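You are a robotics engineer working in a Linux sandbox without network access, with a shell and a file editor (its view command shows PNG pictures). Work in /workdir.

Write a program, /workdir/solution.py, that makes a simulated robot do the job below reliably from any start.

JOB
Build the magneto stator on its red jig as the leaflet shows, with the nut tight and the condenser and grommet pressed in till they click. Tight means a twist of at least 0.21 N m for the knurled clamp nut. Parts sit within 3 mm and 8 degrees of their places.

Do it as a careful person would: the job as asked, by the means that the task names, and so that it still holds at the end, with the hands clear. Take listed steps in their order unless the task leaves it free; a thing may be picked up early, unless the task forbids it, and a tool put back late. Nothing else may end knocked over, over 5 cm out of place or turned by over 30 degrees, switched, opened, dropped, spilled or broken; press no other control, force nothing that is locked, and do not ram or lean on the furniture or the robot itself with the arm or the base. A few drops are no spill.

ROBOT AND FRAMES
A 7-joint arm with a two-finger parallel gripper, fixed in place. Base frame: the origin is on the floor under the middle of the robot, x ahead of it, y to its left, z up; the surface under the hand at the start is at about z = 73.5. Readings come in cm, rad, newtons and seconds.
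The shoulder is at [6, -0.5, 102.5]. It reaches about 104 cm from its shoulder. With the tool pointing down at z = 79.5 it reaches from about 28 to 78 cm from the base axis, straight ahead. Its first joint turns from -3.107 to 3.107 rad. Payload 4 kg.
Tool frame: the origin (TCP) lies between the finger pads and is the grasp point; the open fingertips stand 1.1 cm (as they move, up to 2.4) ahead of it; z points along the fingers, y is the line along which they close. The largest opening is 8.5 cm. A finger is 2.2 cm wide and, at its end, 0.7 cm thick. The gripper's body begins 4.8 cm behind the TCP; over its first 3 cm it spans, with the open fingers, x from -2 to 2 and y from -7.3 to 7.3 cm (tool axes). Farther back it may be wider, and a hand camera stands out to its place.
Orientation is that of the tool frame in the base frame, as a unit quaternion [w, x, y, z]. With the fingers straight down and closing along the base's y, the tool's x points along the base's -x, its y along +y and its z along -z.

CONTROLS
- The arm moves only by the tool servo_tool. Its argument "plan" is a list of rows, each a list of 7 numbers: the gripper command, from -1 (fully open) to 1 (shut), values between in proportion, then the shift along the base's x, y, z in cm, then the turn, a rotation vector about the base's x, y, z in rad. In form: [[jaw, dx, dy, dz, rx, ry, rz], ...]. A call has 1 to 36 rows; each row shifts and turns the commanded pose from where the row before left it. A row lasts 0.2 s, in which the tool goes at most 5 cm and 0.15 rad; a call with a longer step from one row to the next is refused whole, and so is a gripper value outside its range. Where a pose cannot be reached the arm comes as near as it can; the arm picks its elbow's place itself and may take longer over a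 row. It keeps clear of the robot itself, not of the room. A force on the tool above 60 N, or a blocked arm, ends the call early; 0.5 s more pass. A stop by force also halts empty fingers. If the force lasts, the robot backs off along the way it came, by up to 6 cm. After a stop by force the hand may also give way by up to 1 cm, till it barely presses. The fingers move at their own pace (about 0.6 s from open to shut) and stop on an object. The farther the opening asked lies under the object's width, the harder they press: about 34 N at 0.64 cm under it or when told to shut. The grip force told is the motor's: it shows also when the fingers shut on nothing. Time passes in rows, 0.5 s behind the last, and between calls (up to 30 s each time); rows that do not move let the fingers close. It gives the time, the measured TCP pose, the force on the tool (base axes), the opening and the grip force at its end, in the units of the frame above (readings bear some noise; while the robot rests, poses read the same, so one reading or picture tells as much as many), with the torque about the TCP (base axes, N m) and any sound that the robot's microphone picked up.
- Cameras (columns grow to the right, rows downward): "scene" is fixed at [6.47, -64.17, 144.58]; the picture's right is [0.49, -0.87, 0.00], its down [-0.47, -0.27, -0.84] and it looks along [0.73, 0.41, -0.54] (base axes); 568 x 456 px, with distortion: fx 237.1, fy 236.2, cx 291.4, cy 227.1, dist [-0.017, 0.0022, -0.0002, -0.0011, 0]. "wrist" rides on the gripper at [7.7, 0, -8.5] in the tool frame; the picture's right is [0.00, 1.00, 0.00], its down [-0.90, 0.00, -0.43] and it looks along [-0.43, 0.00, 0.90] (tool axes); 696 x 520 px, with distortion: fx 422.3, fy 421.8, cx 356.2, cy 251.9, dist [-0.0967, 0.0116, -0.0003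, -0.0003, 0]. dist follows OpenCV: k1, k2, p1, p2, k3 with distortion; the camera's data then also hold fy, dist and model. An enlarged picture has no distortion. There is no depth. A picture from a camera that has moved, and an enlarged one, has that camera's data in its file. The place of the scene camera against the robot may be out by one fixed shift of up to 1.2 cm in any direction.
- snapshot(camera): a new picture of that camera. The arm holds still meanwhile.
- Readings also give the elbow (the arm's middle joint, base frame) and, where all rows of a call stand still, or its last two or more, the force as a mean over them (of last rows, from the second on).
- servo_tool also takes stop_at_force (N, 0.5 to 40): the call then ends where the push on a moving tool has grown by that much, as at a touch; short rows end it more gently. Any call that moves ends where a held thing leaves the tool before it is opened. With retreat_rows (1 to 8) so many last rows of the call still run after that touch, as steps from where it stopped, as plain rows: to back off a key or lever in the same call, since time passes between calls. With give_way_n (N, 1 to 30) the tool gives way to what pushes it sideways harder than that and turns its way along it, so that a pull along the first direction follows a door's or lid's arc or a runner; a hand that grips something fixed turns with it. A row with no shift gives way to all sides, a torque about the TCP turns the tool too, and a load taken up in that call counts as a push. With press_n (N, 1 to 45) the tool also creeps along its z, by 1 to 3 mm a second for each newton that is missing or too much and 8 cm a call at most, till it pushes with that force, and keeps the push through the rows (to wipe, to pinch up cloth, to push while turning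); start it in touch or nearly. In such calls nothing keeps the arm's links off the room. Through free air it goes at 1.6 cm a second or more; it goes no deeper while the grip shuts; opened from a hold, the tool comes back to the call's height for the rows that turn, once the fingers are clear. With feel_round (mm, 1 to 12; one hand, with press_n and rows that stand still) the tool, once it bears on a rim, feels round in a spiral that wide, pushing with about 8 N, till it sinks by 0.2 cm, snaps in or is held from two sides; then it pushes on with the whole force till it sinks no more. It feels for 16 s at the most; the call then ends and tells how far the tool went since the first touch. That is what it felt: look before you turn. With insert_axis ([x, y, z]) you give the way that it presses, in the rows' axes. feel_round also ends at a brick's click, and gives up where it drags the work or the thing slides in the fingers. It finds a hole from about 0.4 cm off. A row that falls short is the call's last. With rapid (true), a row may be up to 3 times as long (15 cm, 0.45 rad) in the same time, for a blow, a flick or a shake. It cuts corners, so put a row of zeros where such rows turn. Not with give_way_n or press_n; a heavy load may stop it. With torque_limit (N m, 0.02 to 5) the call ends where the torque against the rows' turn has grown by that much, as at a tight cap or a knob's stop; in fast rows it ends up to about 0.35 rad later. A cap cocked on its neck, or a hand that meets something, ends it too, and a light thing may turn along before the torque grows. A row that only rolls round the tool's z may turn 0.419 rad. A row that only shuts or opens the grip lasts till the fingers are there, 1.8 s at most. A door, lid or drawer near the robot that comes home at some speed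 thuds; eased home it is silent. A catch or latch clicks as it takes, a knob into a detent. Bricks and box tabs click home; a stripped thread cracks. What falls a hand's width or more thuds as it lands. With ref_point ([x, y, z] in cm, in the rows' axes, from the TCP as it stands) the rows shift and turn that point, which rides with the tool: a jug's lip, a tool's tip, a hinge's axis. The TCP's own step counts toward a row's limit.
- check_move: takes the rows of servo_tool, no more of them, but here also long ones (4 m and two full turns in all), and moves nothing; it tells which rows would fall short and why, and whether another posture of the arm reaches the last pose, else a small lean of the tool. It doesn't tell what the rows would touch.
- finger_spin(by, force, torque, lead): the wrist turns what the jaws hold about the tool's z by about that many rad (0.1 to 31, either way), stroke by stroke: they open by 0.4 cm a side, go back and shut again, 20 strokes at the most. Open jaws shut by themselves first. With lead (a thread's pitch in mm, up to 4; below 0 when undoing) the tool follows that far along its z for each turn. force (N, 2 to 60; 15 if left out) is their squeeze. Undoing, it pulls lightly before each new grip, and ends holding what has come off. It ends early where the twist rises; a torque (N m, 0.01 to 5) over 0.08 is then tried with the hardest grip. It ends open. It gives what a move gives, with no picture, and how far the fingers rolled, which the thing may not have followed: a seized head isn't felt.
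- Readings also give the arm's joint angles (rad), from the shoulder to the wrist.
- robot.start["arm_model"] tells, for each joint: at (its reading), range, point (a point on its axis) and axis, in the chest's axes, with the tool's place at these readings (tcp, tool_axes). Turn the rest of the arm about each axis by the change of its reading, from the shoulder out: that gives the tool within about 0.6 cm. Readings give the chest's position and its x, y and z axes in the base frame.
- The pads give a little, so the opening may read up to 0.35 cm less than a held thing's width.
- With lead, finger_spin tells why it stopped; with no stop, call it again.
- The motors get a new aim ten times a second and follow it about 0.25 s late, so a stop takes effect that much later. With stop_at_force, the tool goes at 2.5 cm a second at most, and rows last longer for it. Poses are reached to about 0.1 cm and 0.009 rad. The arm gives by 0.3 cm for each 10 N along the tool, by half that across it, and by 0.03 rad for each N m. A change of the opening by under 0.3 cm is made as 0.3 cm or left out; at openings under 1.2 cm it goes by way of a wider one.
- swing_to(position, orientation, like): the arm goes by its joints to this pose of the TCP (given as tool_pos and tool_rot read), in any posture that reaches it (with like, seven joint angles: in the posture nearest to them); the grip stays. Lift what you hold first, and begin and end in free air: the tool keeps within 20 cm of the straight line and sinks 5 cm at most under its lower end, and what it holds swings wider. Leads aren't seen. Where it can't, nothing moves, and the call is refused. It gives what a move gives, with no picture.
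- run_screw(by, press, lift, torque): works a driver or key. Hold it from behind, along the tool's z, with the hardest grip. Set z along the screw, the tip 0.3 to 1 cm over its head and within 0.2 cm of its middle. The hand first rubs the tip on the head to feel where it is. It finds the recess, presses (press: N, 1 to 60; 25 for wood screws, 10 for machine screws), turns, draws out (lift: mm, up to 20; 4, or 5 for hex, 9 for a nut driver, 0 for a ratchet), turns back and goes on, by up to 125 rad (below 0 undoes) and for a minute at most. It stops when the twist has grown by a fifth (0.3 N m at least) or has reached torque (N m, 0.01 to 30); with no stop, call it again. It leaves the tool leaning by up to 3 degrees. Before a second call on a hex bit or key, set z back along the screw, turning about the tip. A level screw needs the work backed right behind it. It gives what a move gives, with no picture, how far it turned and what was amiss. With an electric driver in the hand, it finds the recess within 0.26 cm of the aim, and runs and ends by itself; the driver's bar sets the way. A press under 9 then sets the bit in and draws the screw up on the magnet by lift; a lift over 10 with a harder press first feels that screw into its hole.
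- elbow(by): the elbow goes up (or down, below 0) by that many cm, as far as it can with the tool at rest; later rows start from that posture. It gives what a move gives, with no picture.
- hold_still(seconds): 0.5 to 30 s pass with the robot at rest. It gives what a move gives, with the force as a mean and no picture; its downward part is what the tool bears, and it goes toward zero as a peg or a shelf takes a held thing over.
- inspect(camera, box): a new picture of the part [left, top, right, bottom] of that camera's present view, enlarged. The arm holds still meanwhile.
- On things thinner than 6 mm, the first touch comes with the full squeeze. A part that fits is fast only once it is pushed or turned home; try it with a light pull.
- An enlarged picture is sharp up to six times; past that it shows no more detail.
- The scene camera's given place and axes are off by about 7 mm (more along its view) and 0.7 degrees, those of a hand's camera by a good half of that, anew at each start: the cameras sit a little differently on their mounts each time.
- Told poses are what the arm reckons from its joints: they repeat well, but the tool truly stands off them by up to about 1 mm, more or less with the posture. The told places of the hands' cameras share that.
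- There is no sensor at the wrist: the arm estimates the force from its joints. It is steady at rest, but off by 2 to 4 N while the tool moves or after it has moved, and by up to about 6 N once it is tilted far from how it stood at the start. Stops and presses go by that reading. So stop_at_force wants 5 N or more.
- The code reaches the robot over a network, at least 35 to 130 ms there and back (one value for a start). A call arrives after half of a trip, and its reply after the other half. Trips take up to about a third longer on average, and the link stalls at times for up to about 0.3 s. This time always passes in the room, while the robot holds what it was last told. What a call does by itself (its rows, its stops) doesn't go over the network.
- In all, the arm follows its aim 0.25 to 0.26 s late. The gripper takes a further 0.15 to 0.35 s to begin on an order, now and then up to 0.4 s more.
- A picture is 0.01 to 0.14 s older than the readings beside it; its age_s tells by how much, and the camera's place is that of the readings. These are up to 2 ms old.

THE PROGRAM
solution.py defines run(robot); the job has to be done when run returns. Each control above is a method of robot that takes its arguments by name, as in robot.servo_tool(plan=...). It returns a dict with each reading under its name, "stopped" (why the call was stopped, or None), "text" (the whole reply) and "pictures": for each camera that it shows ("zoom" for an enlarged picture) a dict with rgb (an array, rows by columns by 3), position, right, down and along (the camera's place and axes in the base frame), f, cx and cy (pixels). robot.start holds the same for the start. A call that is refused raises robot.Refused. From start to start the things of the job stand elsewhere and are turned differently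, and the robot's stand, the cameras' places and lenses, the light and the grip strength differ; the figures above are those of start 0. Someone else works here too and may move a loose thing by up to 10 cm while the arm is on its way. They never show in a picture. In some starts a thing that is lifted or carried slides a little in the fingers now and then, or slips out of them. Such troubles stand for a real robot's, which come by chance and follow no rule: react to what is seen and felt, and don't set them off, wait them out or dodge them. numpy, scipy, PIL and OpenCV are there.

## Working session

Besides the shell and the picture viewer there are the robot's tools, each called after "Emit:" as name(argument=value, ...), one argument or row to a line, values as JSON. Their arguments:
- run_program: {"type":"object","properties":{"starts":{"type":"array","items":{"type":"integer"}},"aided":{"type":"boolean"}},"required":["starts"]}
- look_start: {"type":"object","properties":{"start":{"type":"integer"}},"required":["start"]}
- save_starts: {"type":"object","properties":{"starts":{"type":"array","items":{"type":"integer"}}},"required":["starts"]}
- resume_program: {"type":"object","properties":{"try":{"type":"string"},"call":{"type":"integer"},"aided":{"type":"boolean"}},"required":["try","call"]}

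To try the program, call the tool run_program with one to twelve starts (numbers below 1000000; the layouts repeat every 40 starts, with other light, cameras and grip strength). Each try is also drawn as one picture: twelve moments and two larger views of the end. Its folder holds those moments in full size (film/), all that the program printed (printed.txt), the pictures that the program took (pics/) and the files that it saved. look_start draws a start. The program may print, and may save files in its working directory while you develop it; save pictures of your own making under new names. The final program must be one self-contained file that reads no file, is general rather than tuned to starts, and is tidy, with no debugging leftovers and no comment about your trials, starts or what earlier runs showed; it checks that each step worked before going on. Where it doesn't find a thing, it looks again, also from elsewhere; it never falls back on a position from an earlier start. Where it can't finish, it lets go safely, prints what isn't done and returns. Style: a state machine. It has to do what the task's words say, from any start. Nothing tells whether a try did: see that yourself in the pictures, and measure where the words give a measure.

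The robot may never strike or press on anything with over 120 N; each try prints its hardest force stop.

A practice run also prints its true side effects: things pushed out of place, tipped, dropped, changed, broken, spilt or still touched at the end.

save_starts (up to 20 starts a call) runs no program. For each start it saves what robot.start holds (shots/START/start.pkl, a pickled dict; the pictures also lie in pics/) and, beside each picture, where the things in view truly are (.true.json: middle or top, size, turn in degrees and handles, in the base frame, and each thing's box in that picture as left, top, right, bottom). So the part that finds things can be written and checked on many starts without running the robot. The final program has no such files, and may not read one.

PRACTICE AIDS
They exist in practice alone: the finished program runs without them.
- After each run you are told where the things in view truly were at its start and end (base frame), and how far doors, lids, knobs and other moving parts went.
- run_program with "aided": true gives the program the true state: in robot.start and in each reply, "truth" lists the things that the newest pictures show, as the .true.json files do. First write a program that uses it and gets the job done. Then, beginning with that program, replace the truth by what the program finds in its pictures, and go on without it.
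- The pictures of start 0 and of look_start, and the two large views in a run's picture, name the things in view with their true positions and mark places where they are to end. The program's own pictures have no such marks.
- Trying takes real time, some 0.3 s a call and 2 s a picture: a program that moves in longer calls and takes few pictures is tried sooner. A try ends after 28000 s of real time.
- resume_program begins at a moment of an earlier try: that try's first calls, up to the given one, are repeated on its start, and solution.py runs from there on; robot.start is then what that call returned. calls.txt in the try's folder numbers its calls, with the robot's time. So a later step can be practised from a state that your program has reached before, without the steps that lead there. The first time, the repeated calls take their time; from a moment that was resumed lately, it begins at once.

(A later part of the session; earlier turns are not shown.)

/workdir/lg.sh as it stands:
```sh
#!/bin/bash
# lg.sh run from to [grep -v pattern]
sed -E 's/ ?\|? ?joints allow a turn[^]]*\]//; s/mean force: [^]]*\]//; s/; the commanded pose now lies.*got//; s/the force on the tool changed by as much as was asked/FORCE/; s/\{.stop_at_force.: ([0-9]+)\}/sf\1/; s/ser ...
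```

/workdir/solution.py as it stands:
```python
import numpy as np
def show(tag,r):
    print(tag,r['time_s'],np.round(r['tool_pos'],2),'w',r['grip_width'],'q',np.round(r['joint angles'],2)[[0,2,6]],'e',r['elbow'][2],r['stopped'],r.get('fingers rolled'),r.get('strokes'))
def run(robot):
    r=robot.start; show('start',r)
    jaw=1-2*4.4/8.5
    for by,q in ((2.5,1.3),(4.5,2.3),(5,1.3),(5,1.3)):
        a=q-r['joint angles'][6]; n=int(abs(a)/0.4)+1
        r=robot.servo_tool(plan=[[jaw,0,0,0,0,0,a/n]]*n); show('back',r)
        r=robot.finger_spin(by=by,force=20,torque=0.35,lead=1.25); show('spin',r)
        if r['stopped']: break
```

Emit:
resume_program(
  try="026_start71",
  call=133,
)

```text
start 71: the program ran to its end; ended at 402 s after 4 calls; force stops 0; side effects: none; picture: runs/028_start71/film.png
truly, at the start (base frame, cm): stator back plate middle [65.0, 30.5, 75.1], turned -90.0 degrees; six pole core middle [47.5, 23.8, 75.5], turned -61.0 degrees; thick clamp washer middle [51.5, 34.5, 75.5], turned -90.0 degrees; green charge coil middle [48.9, -3.1, 75.6], turned 33.0 degrees; white locking peg middle [58.7, -9.0, 75.6], turned -11.0 degrees; copper lighting coil middle [43.0, 5.3, 74.9], turned -70.0 degrees; white locking peg middle [42.5, 12.3, 74.6], turned -155.0 degrees; copper lighting coil middle [52.1, -22.1, 75.6], turned -145.0 degrees; white locking peg middle [65.8, -8.2, 75.6], turned -31.0 degrees; blue battery coil middle [68.9, -27.0, 74.6], turned 22.0 degrees; white locking peg middle [66.7, -12.6, 75.6], turned -111.0 degrees; copper lighting coil middle [57.0, -12.5, 75.6], turned -90.0 degrees; white locking peg middle [54.8, -27.0, 74.6], turned -20.0 degrees; copper lighting coil middle [76.1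, -17.8, 74.3], turned -68.0 degrees; white locking peg middle [70.8, -21.1, 75.6], turned 1.0 degrees; black pulse pickup middle [70.7, 15.0, 75.3], turned 7.0 degrees
truly, at the end (base frame, cm): stator back plate middle [58.0, 7.0, 78.3], turned -90.0 degrees; six pole core middle [58.0, 7.0, 79.9], turned -90.0 degrees; thick clamp washer middle [58.1, 7.0, 81.1], turned -123.0 degrees; green charge coil middle [48.9, -3.1, 75.6], turned 33.0 degrees; white locking peg middle [58.7, -9.0, 75.6], turned -11.0 degrees; copper lighting coil middle [43.0, 5.3, 74.9], turned -70.0 degrees; white locking peg middle [42.5, 12.3, 74.6], turned -155.0 degrees; copper lighting coil middle [52.1, -22.1, 75.6], turned -145.0 degrees; blue battery coil middle [68.9, -27.0, 74.6], turned 22.0 degrees; copper lighting coil middle [57.0, -12.5, 75.6], turned -90.0 degrees; white locking peg middle [54.8, -27.0, 74.6], turned -20.0 degrees; copper lighting coil middle [76.1, -17.8, 74.3], turned -68.0 degrees; black pulse pickup middle [70.7, 15.0, 75.3], turned 7.0 degrees; yellow terminal block middle [75.6, -13.1, 74.7], turned -178.0 degrees; knurled clamp nut middle [58.0, 7.0, 82.0], turned -18.0 degrees; silver condenser middle [71.0, -2.5, 75.3], turned -137.0 degrees
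start 355.9 [58.04  7.08 84.04] w 4.44 q [ 0.6   0.84 -2.93] e 130.21 None None None
back 359.9 [58.08  7.05 84.13] w 4.44 q [-0.39 -1.03  0.11] e 126.51 None None None
spin 368.5 [58.02  6.93 84.04] w 4.49 q [ 0.14  0.02 -1.72] e 134.3 None 2.496 2
back 372.6 [58.05  6.96 84.05] w 4.49 q [-0.45 -1.26  1.51] e 121.8 None None None
spin 401.5 [58.02  7.02 83.86] w 4.49 q [-0.07 -0.34 -1.26] e 133.31 the twist at the wrist rose to the torque asked for 4.067 4
```

```bash
cd /workdir && cp solution_026.py solution.py; cat runs/02[1-6]_start*/log.txt | grep -c " refit sup"; for f in runs/02[1-6]_start*/log.txt; do [ $f = runs/026_start71/log.txt ] && continue; grep -H " refit sup" $f; done | awk '{for(i=1;i<=NF;i++) if($i=="sup"){ if($(i+1)<0.62) print $1,$2,$3,$(i+1),$(i+3)}}' | head -60; grep -n "jig" src/*.py | grep -v "^src/20\|^src/40" | cut -c1-170
```

```text
2618
runs/022_start11/log.txt: 164.2 fit14 0.34 0
runs/022_start11/log.txt: 166.8 fit18 0.00 0
runs/022_start11/log.txt: 166.8 fit19 0.00 0
runs/022_start13/log.txt: 143.8 fit13 0.00 0
runs/022_start13/log.txt: 143.8 fit14 0.00 0
runs/022_start13/log.txt: 146.4 fit17 0.00 0
runs/022_start13/log.txt: 146.4 fit18 0.00 0
runs/022_start15/log.txt: 155.7 fit16 0.00 0
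runs/022_start15/log.txt: 155.7 fit17 0.00 0
runs/022_start17/log.txt: 143.8 fit17 0.00 0
runs/022_start17/log.txt: 184.1 fit24 0.00 0
runs/022_start17/log.txt: 184.1 fit25 0.00 0
runs/022_start17/log.txt: 186.5 fit28 0.00 0
runs/022_start17/log.txt: 186.5 fit29 0.00 0
runs/022_start17/log.txt: 240.9 fit39 0.60 199
runs/022_start17/log.txt: 846.7 fit128 0.60 14
runs/022_start18/log.txt: 143.1 fit16 0.00 0
runs/022_start18/log.txt: 143.1 fit17 0.00 0
runs/022_start19/log.txt: 138.6 fit13 0.00 0
runs/022_start19/log.txt: 138.6 fit14 0.00 0
runs/022_start19/log.txt: 141.1 fit17 0.00 0
runs/022_start19/log.txt: 141.1 fit18 0.00 0
runs/022_start20/log.txt: 97.3 fit4 0.00 0
runs/022_start20/log.txt: 97.3 fit5 0.00 0
runs/022_start20/log.txt: 99.8 fit8 0.00 0
runs/022_start20/log.txt: 99.8 fit9 0.00 0
runs/022_start20/log.txt: 150.2 fit21 0.00 0
runs/022_start20/log.txt: 150.2 fit22 0.00 0
runs/022_start6/log.txt: 171.1 fit14 0.60 0
runs/022_start6/log.txt: 173.7 fit18 0.00 0
runs/022_start6/log.txt: 173.7 fit19 0.00 0
runs/022_start8/log.txt: 518.6 fit59 0.46 127
runs/022_start8/log.txt: 881.7 fit141 0.19 24
runs/024_start21/log.txt: 138.5 fit13 0.00 0
runs/024_start21/log.txt: 138.5 fit14 0.00 0
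runs/024_start21/log.txt: 141.1 fit17 0.00 0
runs/024_start21/log.txt: 141.1 fit18 0.00 0
runs/024_start24/log.txt: 133.9 fit16 0.00 0
runs/024_start24/log.txt: 133.9 fit17 0.00 0
runs/024_start24/log.txt:1104.4 fit192 refit 0.19 20
runs/024_start25/log.txt: 133.1 fit13 0.00 0
runs/024_start25/log.txt: 133.1 fit14 0.00 0
runs/024_start25/log.txt: 135.2 fit17 0.00 0
runs/024_start25/log.txt: 135.2 fit18 0.00 0
runs/024_start26/log.txt: 167.0 fit18 0.00 0
runs/024_start26/log.txt: 167.0 fit19 0.00 0
runs/024_start27/log.txt: 135.1 fit17 0.00 0
runs/024_start27/log.txt: 135.1 fit18 0.00 0
runs/024_start27/log.txt: 916.9 fit170 0.33 23
runs/024_start27/log.txt:1081.6 fit219 refit 0.56 19
runs/024_start28/log.txt: 90.6 fit4 0.00 0
runs/024_start28/log.txt: 90.6 fit5 0.00 0
runs/024_start28/log.txt: 139.4 fit14 0.00 0
runs/024_start28/log.txt: 141.9 fit18 0.00 0
runs/024_start28/log.txt: 141.9 fit19 0.00 0
runs/024_start29/log.txt: 146.0 fit14 0.48 0
runs/024_start29/log.txt: 148.6 fit18 0.00 0
runs/024_start29/log.txt: 148.6 fit19 0.00 0
runs/024_start29/log.txt: 191.0 fit28 0.00 0
runs/024_start29/log.txt: 191.0 fit29 0.00 0
src/50_find.py:150:    """The height of the topmost surface at each place round the jig, in cells of 1 mm.
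src/50_find.py:155:    def __init__(self, jig, solids, cellar=None):
src/50_find.py:156:        self.corner, self.cellar = jig[:2, 3] - 60, cellar
src/50_find.py:157:        self.table = jig[2, 3] + TABLE_Z
src/50_find.py:163:                    for hole in (jig @ RACK_HOLES)[:, :3, 3]:
src/50_find.py:362:    def __init__(self, jig, views):
src/50_find.py:363:        self.jig = Part(Kind('jig', JIG, [], []), jig)
src/50_find.py:364:        self.seats, self.loose, self.lumps = leaflet_steps(self.jig), [], []
src/50_find.py:365:        self.leaflet = jig @ shift(19, -1, TABLE_Z)
src/50_find.py:366:        rack = Seat(Kind('rack', FIXTURES, [], []), self.jig, shift(), 0)
src/50_find.py:368:        pts = apply(jig, [(x, y, BOARD_Z) for x in range(-10, 14) for y in range(-10, 11)
src/50_find.py:371:            sample(v.rgb, v.pixels(pts)[None])[0][v.clear(pts, [self.jig.solid, *v.fingers()], 0.3)]
src/50_find.py:386:        parts = [self.jig] + [seat for seat in self.seats if seat.filled]
src/50_find.py:387:        return [(BOARD, self.jig.pose), (FIXTURES, self.jig.pose)] + [p.solid for p in parts if p is not but]
src/50_find.py:395:        """Whether the point lies above the plate, once that is on the jig."""
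src/50_find.py:396:        x, y, z = apply(inv(self.jig.pose), point)
src/50_find.py:401:        centre = self.jig.pose[:3, 3]
src/50_find.py:408:        jig, standing = self.jig.pose, self.standing()
src/50_find.py:410:        rest += [(CLUTTER, jig), (LEAFLET_STAND, self.leaflet)]
src/50_find.py:411:        cellar = Relief(jig, standing[:3] + rest) if but and self.way_out(but).any() else None
src/50_find.py:412:        relief = Relief(jig, standing + rest, cellar)
src/50_find.py:422:        for solid in [(LEAFLET, self.leaflet), (CLUTTER, self.jig.pose), *view.fingers()]:
src/50_find.py:437:        loose, level, found = [part.solid for part in self.loose], self.jig.pose[2, 3] + BOARD_Z + 0.5, []
src/50_find.py:439:            for solid in [self.jig.solid, *loose]:
src/50_find.py:444:        finder = Finder(evidence, Relief(self.jig.pose, standing[:3]), standing[1:] + loose, KINDS)
src/50_find.py:470:        evidence, standing, jig = [self.evidence(view) for view in views], self.standing(), self.jig.pose
src/50_find.py:474:            e.open &= e.outline(apply(jig, ROOM_ALOFT), 0)
src/50_find.py:478:        finder = Finder(evidence, Relief(jig, standing), standing[1:], [k for k in KINDS if self.lacks(k) > 0])
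src/50_find.py:479:        parts = [finder.identify(e, blob, jig[2, 3] + 1.5)
src/50_find.py:508:        swing = 0.003 if carrier is self.jig else 0.015
src/50_find.py:515:                self.jig.pose = fit.pose @ inv(carrier.at)
src/60_plan.py:180:        spots = apply(self.bench.jig.pose, np.mgrid[-24:13:2, -28:29:2, 0:1].reshape(3, -1).T)
src/60_plan.py:249:        ranked, below = [], point - self.bench.jig.pose[:3, 3]
src/70_job.py:19:    """Jig poses for the red patches in a view, with how far each is from the jig's size."""
src/70_job.py:42:        state = self.find_jig
src/70_job.py:145:    def find_jig(self):
src/70_job.py:146:        n = self.attempt('finding the jig', 9)
src/70_job.py:156:        return self.calibrate if miss < 3 + n // 3 else self.find_jig
src/70_job.py:159:        jig, arm, eyes, views = self.guess, self.arm, self.eyes, []
src/70_job.py:160:        point = jig[:3, 3]
src/70_job.py:166:        held = trust(jig, jig, 1, (0.01, 0.01, 0.2))
src/70_job.py:167:        poses = [Fit(views, JIG, jig @ rot_z(k * PI / 2), 1.5, held=held).pose for k in range(4)]
src/70_job.py:168:        jig = max(poses, key=lambda pose: sum(
src/70_job.py:170:        arm.move(eyes.viewpoint(apply(jig, (-16, 0, TABLE_Z)), bearing + 1.7, 30, 0.1))
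src/70_job.py:175:        jig = eyes.calibrate(views, finger_views, jig)
src/70_job.py:176:        if Fit(views, JIG, jig, 0.05, held=trust(jig, jig, 0.002, 0.0005)).support < 0.75:
src/70_job.py:177:            return self.find_jig
src/70_job.py:178:        self.bench = Bench(jig, views)
src/70_job.py:187:                point = apply(bench.jig.pose, (x, y, BOARD_Z))
src/70_job.py:229:            point[2] = bench.jig.pose[2, 3] + BOARD_Z
src/70_job.py:231:            close = bench.seats[0].filled and norm(point - bench.jig.pose[:3, 3]) < 18
src/70_job.py:246:        bench.study_stator(self.look(bench.jig.pose[:3, 3] + 2 * EZ, 8, 3, 27, 2 * min(n, 2)))
src/70_job.py:249:                point = apply(bench.jig.pose @ pole @ rot_z(n * PI / 6), (RIM, 0, BOARD_Z))
src/70_job.py:520:        views = self.look(bench.jig.pose[:3, 3] + 2 * EZ, 8.5, 3, 27)
src/70_job.py:542:            return self.find_jig if not self.bench else self.next_seat if self.bench.loose else self.survey
```

```bash
cd /workdir && ./lg.sh 026_start74 835 935 | grep -v "^ *[0-9.]* #" | cut -c1-220; grep -n "loose" runs/026_start74/log.txt | cut -c1-400;  grep -E "study" runs/026_start74/log.txt | head -24 | cut -c1-330
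```

```text
 838.8 fit144 refit sup 0.85 seen 60 shift [ 0.03 0.02 -0.02] turn [-0.1 -0. -0.3]
 838.8 fit145 refit sup 0.85 seen 60 shift [ 0.03 0.02 -0.02] turn [-0.1 -0. -0.3]
 838.8 fit146 seated sup 0.88 seen 29 shift [ 0.1 -0.01 0.1 ] turn [ 1.5 -1.2 0.1]
 838.8 NEXT_SEAT copper coil p128 (real 1192 cpu 88)
 838.8 CHOOSE copper coil p128 
 838.8 SEARCH copper coil p128 
 838.8 SURVEY copper coil p128 
 870.6 study pickup [ 9.4 -0.9 -2.4] t0 s25/1.00
 870.6 study peg [-8.8 -4.3 -2.5] t90 s12/0.90; peg [-14.2 -15.2 -3.1] t0 s12/0.98
 870.6 study terminal block [15.2 -6.1 -2.2] t0 s25/1.00; peg [ 14.3 -17.1 -2. ] t0 s11/0.96
 870.6 study condenser [ 7.1 -22.6 -2.4] t90 s20/0.91; grommet [ 18. -28.2 -3.5] t180 s17/0.94
 870.6 study peg [ 5.4 -33.5 -3.2] t0 s12/1.00
 870.6 study peg [-11.1 -21.1 -2.1] t0 s12/0.95; peg [ -9.8 -17.8 -2.1] t0 s11/0.96
 870.6 CHOOSE copper coil p140 
 870.6 SEARCH copper coil p140 
 870.6 SEARCH_STATOR copper coil p140 
 885.6 study stator 
 909.5 CHOOSE copper coil p149 
 909.5 SEARCH copper coil p149 
 909.5 CHECK copper coil p149 
 915.0 fit147 refit sup 0.95 seen 77 shift [-0.06 -0.02 -0.03] turn [0.1 0. 0.2]
 915.0 fit148 seated sup 0.23 seen 37 shift [ 0.27 -0.11 0.03] turn [ 0.6 0.9 -0.1]
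 915.0 fit149 seated sup 0.23 seen 37 shift [-0.15 0.13 0.03] turn [ 0.3 0.4 -0.1]
 915.0 fit150 seated sup 0.18 seen 39 shift [ 0.09 -0.01 -0.02] turn [1. 2.7 0.4]
 915.0 fit151 seated sup 0.16 seen 38 shift [-0.33 0.24 -0. ] turn [1.3 2.4 0.1]
 915.0 fit152 seated sup 0.13 seen 44 shift [-0.26 0.15 0.01] turn [ 1.2 0.8 -0.4]
 915.0 fit153 seated sup 0.07 seen 44 shift [ 0.29 -0.13 0. ] turn [0.3 0.5 0.3]
 920.3 fit154 refit sup 0.93 seen 59 shift [ 0.01 0.01 -0.03] turn [ 0.1 -0. -0. ]
 920.3 fit155 seated sup 0.15 seen 31 shift [ 0.09 -0.03 -0.03] turn [0.6 0.1 0.2]
 920.3 fit156 seated sup 0.14 seen 32 shift [-0.34 0.21 -0.04] turn [0.6 0.2 0.1]
 920.3 fit157 seated sup 0.16 seen 35 shift [ 0.07 -0.07 -0.01] turn [ 0.5 0.8 -0.2]
 920.3 fit158 seated sup 0.16 seen 35 shift [-0.36 0.18 -0.01] turn [ 0.4 0.8 -0.2]
 920.3 fit159 seated sup 0.10 seen 39 shift [-0.13 0.07 0.02] turn [ 0.2 -0.2 0.1]
 920.3 fit160 seated sup 0.13 seen 38 shift [ 0.07 -0.05 -0.03] turn [-1.7 -1.6 0.4]
 924.8 fit161 refit sup 0.94 seen 57 shift [ 0.03 -0.02 0.01] turn [0.1 0. 0.1]
 924.8 fit162 seated sup 0.16 seen 31 shift [ 0.13 -0.08 -0.04] turn [-0.5 -0.4 -2. ]
 924.8 fit163 seated sup 0.18 seen 34 shift [ 0.32 -0.18 0.04] turn [-0.9 -0.1 0.2]
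 924.8 fit164 seated sup 0.16 seen 35 shift [ 0.07 -0.07 -0.03] turn [-0.8 0.2 0.4]
 924.8 fit165 seated sup 0.11 seen 37 shift [-0.2 0.11 -0. ] turn [ 0.2 -0.5 -0.4]
 924.8 fit166 seated sup 0.15 seen 39 shift [ 0.27 -0.16 0.07] turn [ 0.5 1.5 -0.1]
 924.8 fit167 seated sup 0.14 seen 39 shift [ 0.21 -0.11 -0.01] turn [1.2 0.8 0. ]
 924.8 CHOOSE copper coil p155 
 924.8 SEARCH copper coil p155 
 924.8 GIVE_UP copper coil too many tries at searching everywhere p155 
 926.9 NEXT_SEAT copper coil p155 (real 1292 cpu 100)
 926.9 REVIEW peg p155 
 933.5 fit168 refit sup 0.94 seen 187 shift [-0.01 0.03 0.01] turn [ 0. -0. -0.1]
 933.5 fit169 refit sup 0.94 seen 302 shift [-0.05 0.03 0.08] turn [ 0. -0.2 0. ]
 933.5 fit170 seated sup 0.96 seen 71 shift [-0.03 0. 0. ] turn [-0.1 -0.3 -0.1]
 933.5 fit171 seated sup 0.93 seen 53 shift [ 0.02 0.03 -0.02] turn [ 0.7 0.3 -0.5]
 933.5 fit172 seated sup 1.00 seen 36 shift [ 0.01 -0.03 -0.05] turn [-0.2 -0.1 0.2]
 933.5 fit173 seated sup 0.97 seen 45 shift [ 0.01 0.02 -0.06] turn [-0.3 -0.2 0.2]
 933.5 fit174 seated sup 0.94 seen 48 shift [-0. 0.06 -0.05] turn [ 0. -0. 0.]
 933.5 fit175 seated sup 0.99 seen 40 shift [-0.04 0.03 -0.05] turn [ 0.1 -0.5 0.2]
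 933.5 NEXT_SEAT peg p158 (real 1300 cpu 100)
 933.5 CHOOSE peg p158 
 933.5 LOCATE peg p158 
34:  45.6    loose Counter({'peg': 6, 'copper coil': 4, 'grommet': 2, 'core': 1, 'washer': 1, 'back plate': 1, 'nut': 1, 'pickup': 1, 'green coil': 1, 'terminal block': 1, 'condenser': 1, 'blue coil': 1}) lumps []
  45.6    study core [-15.5  26.1  -2.6] t6 s194/0.85; washer [-6.4 27.7 -2.3] t0 s27/0.96; grommet [-12.4  24.5  -2.6] t90 s4/0.71
  45.6    study back plate [ 7.  23.6 -2.6] t0 s635/0.94
  45.6    study nut [ 5.   9.6 -2.5] t0 s41/0.98; pickup [ 9.6 -1.  -2.4] t0 s8/0.99
  45.6    study copper coil [-14.9  10.2  -3.1] t0 s28/0.97
  45.6    study green coil [-9.1 -4.8 -2.1] t0 s32/1.00; peg [ -9.7 -17.8  -2.1] t0 s11/0.86; peg [-14.2 -15.2  -3.1] t0 s12/0.97; peg [ -3.3 -11.7  -2.1] t0 s7/1.00
  45.6    study terminal block [15.4 -6.  -2.2] t0 s25/1.00; peg [ 14.4 -17.1  -2.1] t0 s11/0.99
  45.6    study condenser [  7.2 -22.6  -2.4] t90 s21/0.88; grommet [ 18.1 -28.2  -3.5] t180 s17/0.95
  45.6    study copper coil [ -1.1 -22.2  -2.1] t0 s36/0.99; blue coil [ -1.6 -26.   -2.1] t0 s31/0.94; copper coil [ -5.4 -34.   -3.1] t0 s24/0.90; peg [  5.5 -33.4  -3.1] t0 s11/1.00
  45.6    study copper coil [-13.4 -23.   -3.5] t90 s36/1.00; peg [-11.  -21.1  -2.1] t0 s11/0.98
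  71.5    study back plate [ 7.  23.5 -2.6] t0 s598/0.94
 114.9    study core [-15.6  26.1  -2.6] t6 s197/0.91
 160.1    study washer [-6.6 27.5 -2.2] t0 s28/0.94
 193.8    study nut [ 4.9  9.7 -2.5] t0 s38/0.95
 398.6    study copper coil [ -1.2 -22.2  -2.1] t0 s35/0.97; blue coil [ -1.7 -25.9  -2.1] t0 s31/0.96
 432.9    study pickup [ 9.6 -1.  -2.4] t0 s23/0.99; green coil [-9.2 -4.8 -2. ] t0 s22/0.99
 441.6    study stator blue coil [2.7 4.8 1.7] t90 s41/0.92
 448.3    study stator blue coil [2.7 4.9 1.7] t90 s43/0.91
 478.7    study blue coil [-4.  17.9 -2. ] t0 s28/0.86
 523.9    study green coil [-9.3 -4.8 -2.1] t0 s30/0.92
 570.0    study copper coil [-13.5 -23.   -3.4] t90 s34/0.92; peg [-11.1 -21.1  -2. ] t0 s10/0.93
 597.4    study copper coil [-3.9 16.  -2.4] t90 s37/0.96
 627.4    study copper coil [-4.  18.  -2.1] t0 s29/0.94
 674.1    study copper coil [ -1.1 -22.3  -2. ] t0 s29/0.96
 706.9    study peg [-8.8 -4.2 -2.5] t90 s11/0.91
```

```bash
cd /workdir && ./lg.sh 026_start74 660 840 | grep -v "^ *[0-9.]* #" | grep -v " fit" | cut -c1-220; ./lg.sh 026_start74 1200 1700 | grep -E "study" | cut -c1-200; grep -H " refit sup" runs/02[4-6]_start*/log.txt | grep -v start71 | sed -E 's/.*sup ([0-9.]+) seen ([0-9]+).*/\1 \2 &/' | awk '$2>8 && $1<0.62' | cut -c1-150
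```

```text
 662.8 CHECK copper coil p92 
 668.5 NEXT_SEAT copper coil p94 (real 996 cpu 65)
 668.5 CHOOSE copper coil p94 
 668.5 LOCATE copper coil p94 
 674.1 study copper coil [ -1.1 -22.3 -2. ] t0 s29/0.96
 674.1 PICK copper coil p96 
 674.1 plan w2.80 tilt0 camhi u-0.00 d0.50 play0.55
 684.8 CARRY copper coil p97 
 688.4 DROP copper coil [-5.53 2.24 8.31] p97
 690.5 RECOVER copper coil test drop p97 
 691.7 CHECK copper coil p97 
 703.5 CHOOSE copper coil p103 
 703.5 SEARCH copper coil p103 
 706.9 study peg [-8.8 -4.2 -2.5] t90 s11/0.91
 706.9 SEARCH_STATOR copper coil p104 
 715.4 study stator 
 750.2 study pickup [ 9.4 -1.1 -2.4] t0 s28/0.99
 750.2 CHOOSE copper coil p113 
 750.2 LOCATE copper coil p113 
 755.2 study copper coil [ -5.5 -34.1 -3. ] t0 s33/0.92
 755.2 PICK copper coil p115 
 755.2 plan w2.80 tilt0 camhi u0.00 d-0.20 play0.55
 765.6 CARRY copper coil p116 
 769.0 ALIGN copper coil p116 
 774.1 INSERT copper coil p119 
 781.0 PUSH_COIL copper coil p119 
 791.1 CHECK copper coil p119 
 796.4 NEXT_SEAT copper coil p121 (real 1139 cpu 86)
 796.4 CHOOSE copper coil p121 
 796.4 LOCATE copper coil p121 
 800.9 study copper coil [-15. 10.3 -3.1] t0 s26/0.94
 800.9 PICK copper coil p123 
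 800.9 plan w2.80 tilt0 camhi u-0.00 d0.50 play0.55
 811.3 CARRY copper coil p124 
 813.7 ALIGN copper coil p124 
 817.8 INSERT copper coil p126 
 824.5 PUSH_COIL copper coil p126 
 834.3 CHECK copper coil p126 
 838.8 NEXT_SEAT copper coil p128 (real 1192 cpu 88)
 838.8 CHOOSE copper coil p128 
 838.8 SEARCH copper coil p128 
 838.8 SURVEY copper coil p128 
1227.6 study peg [-14.3 -15.1 -3.1] t0 s12/0.99
1263.2 study peg [-11.1 -21. -2.1] t0 s11/0.93
1299.6 study peg [ 5.4 -33.4 -3. ] t0 s11/0.96
1327.8 study terminal block [15.3 -5.9 -2.1] t0 s24/0.98
1362.0 study pickup [ 9.5 -0.9 -2.3] t0 s26/1.00
1392.8 study pickup [14.9 -0.3 -2.4] t90 s30/1.00
1399.7 study pickup [14.9 -0.1 -2.4] t90 s26/0.98
1428.8 study pickup [-4.1 15.9 -2.4] t0 s25/0.98
1462.5 study grommet [ 18.1 -28.3 -3.3] t180 s17/0.89
1491.3 study grommet [ -3.9 -27.9 -2.2] t90 s16/0.92
1522.2 study grommet [ -4. -28. -2.3] t0 s18/0.98
1559.6 study condenser [ 7.2 -22.6 -2.2] t90 s21/0.95
1576.5 study condenser [ 7.5 -22.5 -2.2] t90 s19/0.94
1582.1 study condenser [ 7.9 -22.4 -2.2] t90 s20/0.89
1617.5 study condenser [ -4.2 -28.4 -2.3] t90 s24/0.94
1645.1 study condenser [ -4.1 -28. -1.6] t0 s14/0.93
0.19 20 runs/024_start24/log.txt:1104.4    fit192 refit sup 0.19 seen 20 shift [ 0.04 -0.01 -0.  ] turn [0.  0.  0.2]
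0.33 23 runs/024_start27/log.txt: 916.9    fit170 refit sup 0.33 seen 23 shift [ 0.08  0.03 -0.  ] turn [ 0.  -0.   0.6]
0.56 19 runs/024_start27/log.txt:1081.6    fit219 refit sup 0.56 seen 19 shift [ 0.03 -0.04  0.  ] turn [-0. -0. -0.]
0.51 46 runs/026_start41/log.txt:1156.4    fit170 refit sup 0.51 seen 46 shift [0.16 0.04 0.  ] turn [ 0.1 -0.   0.4]
```

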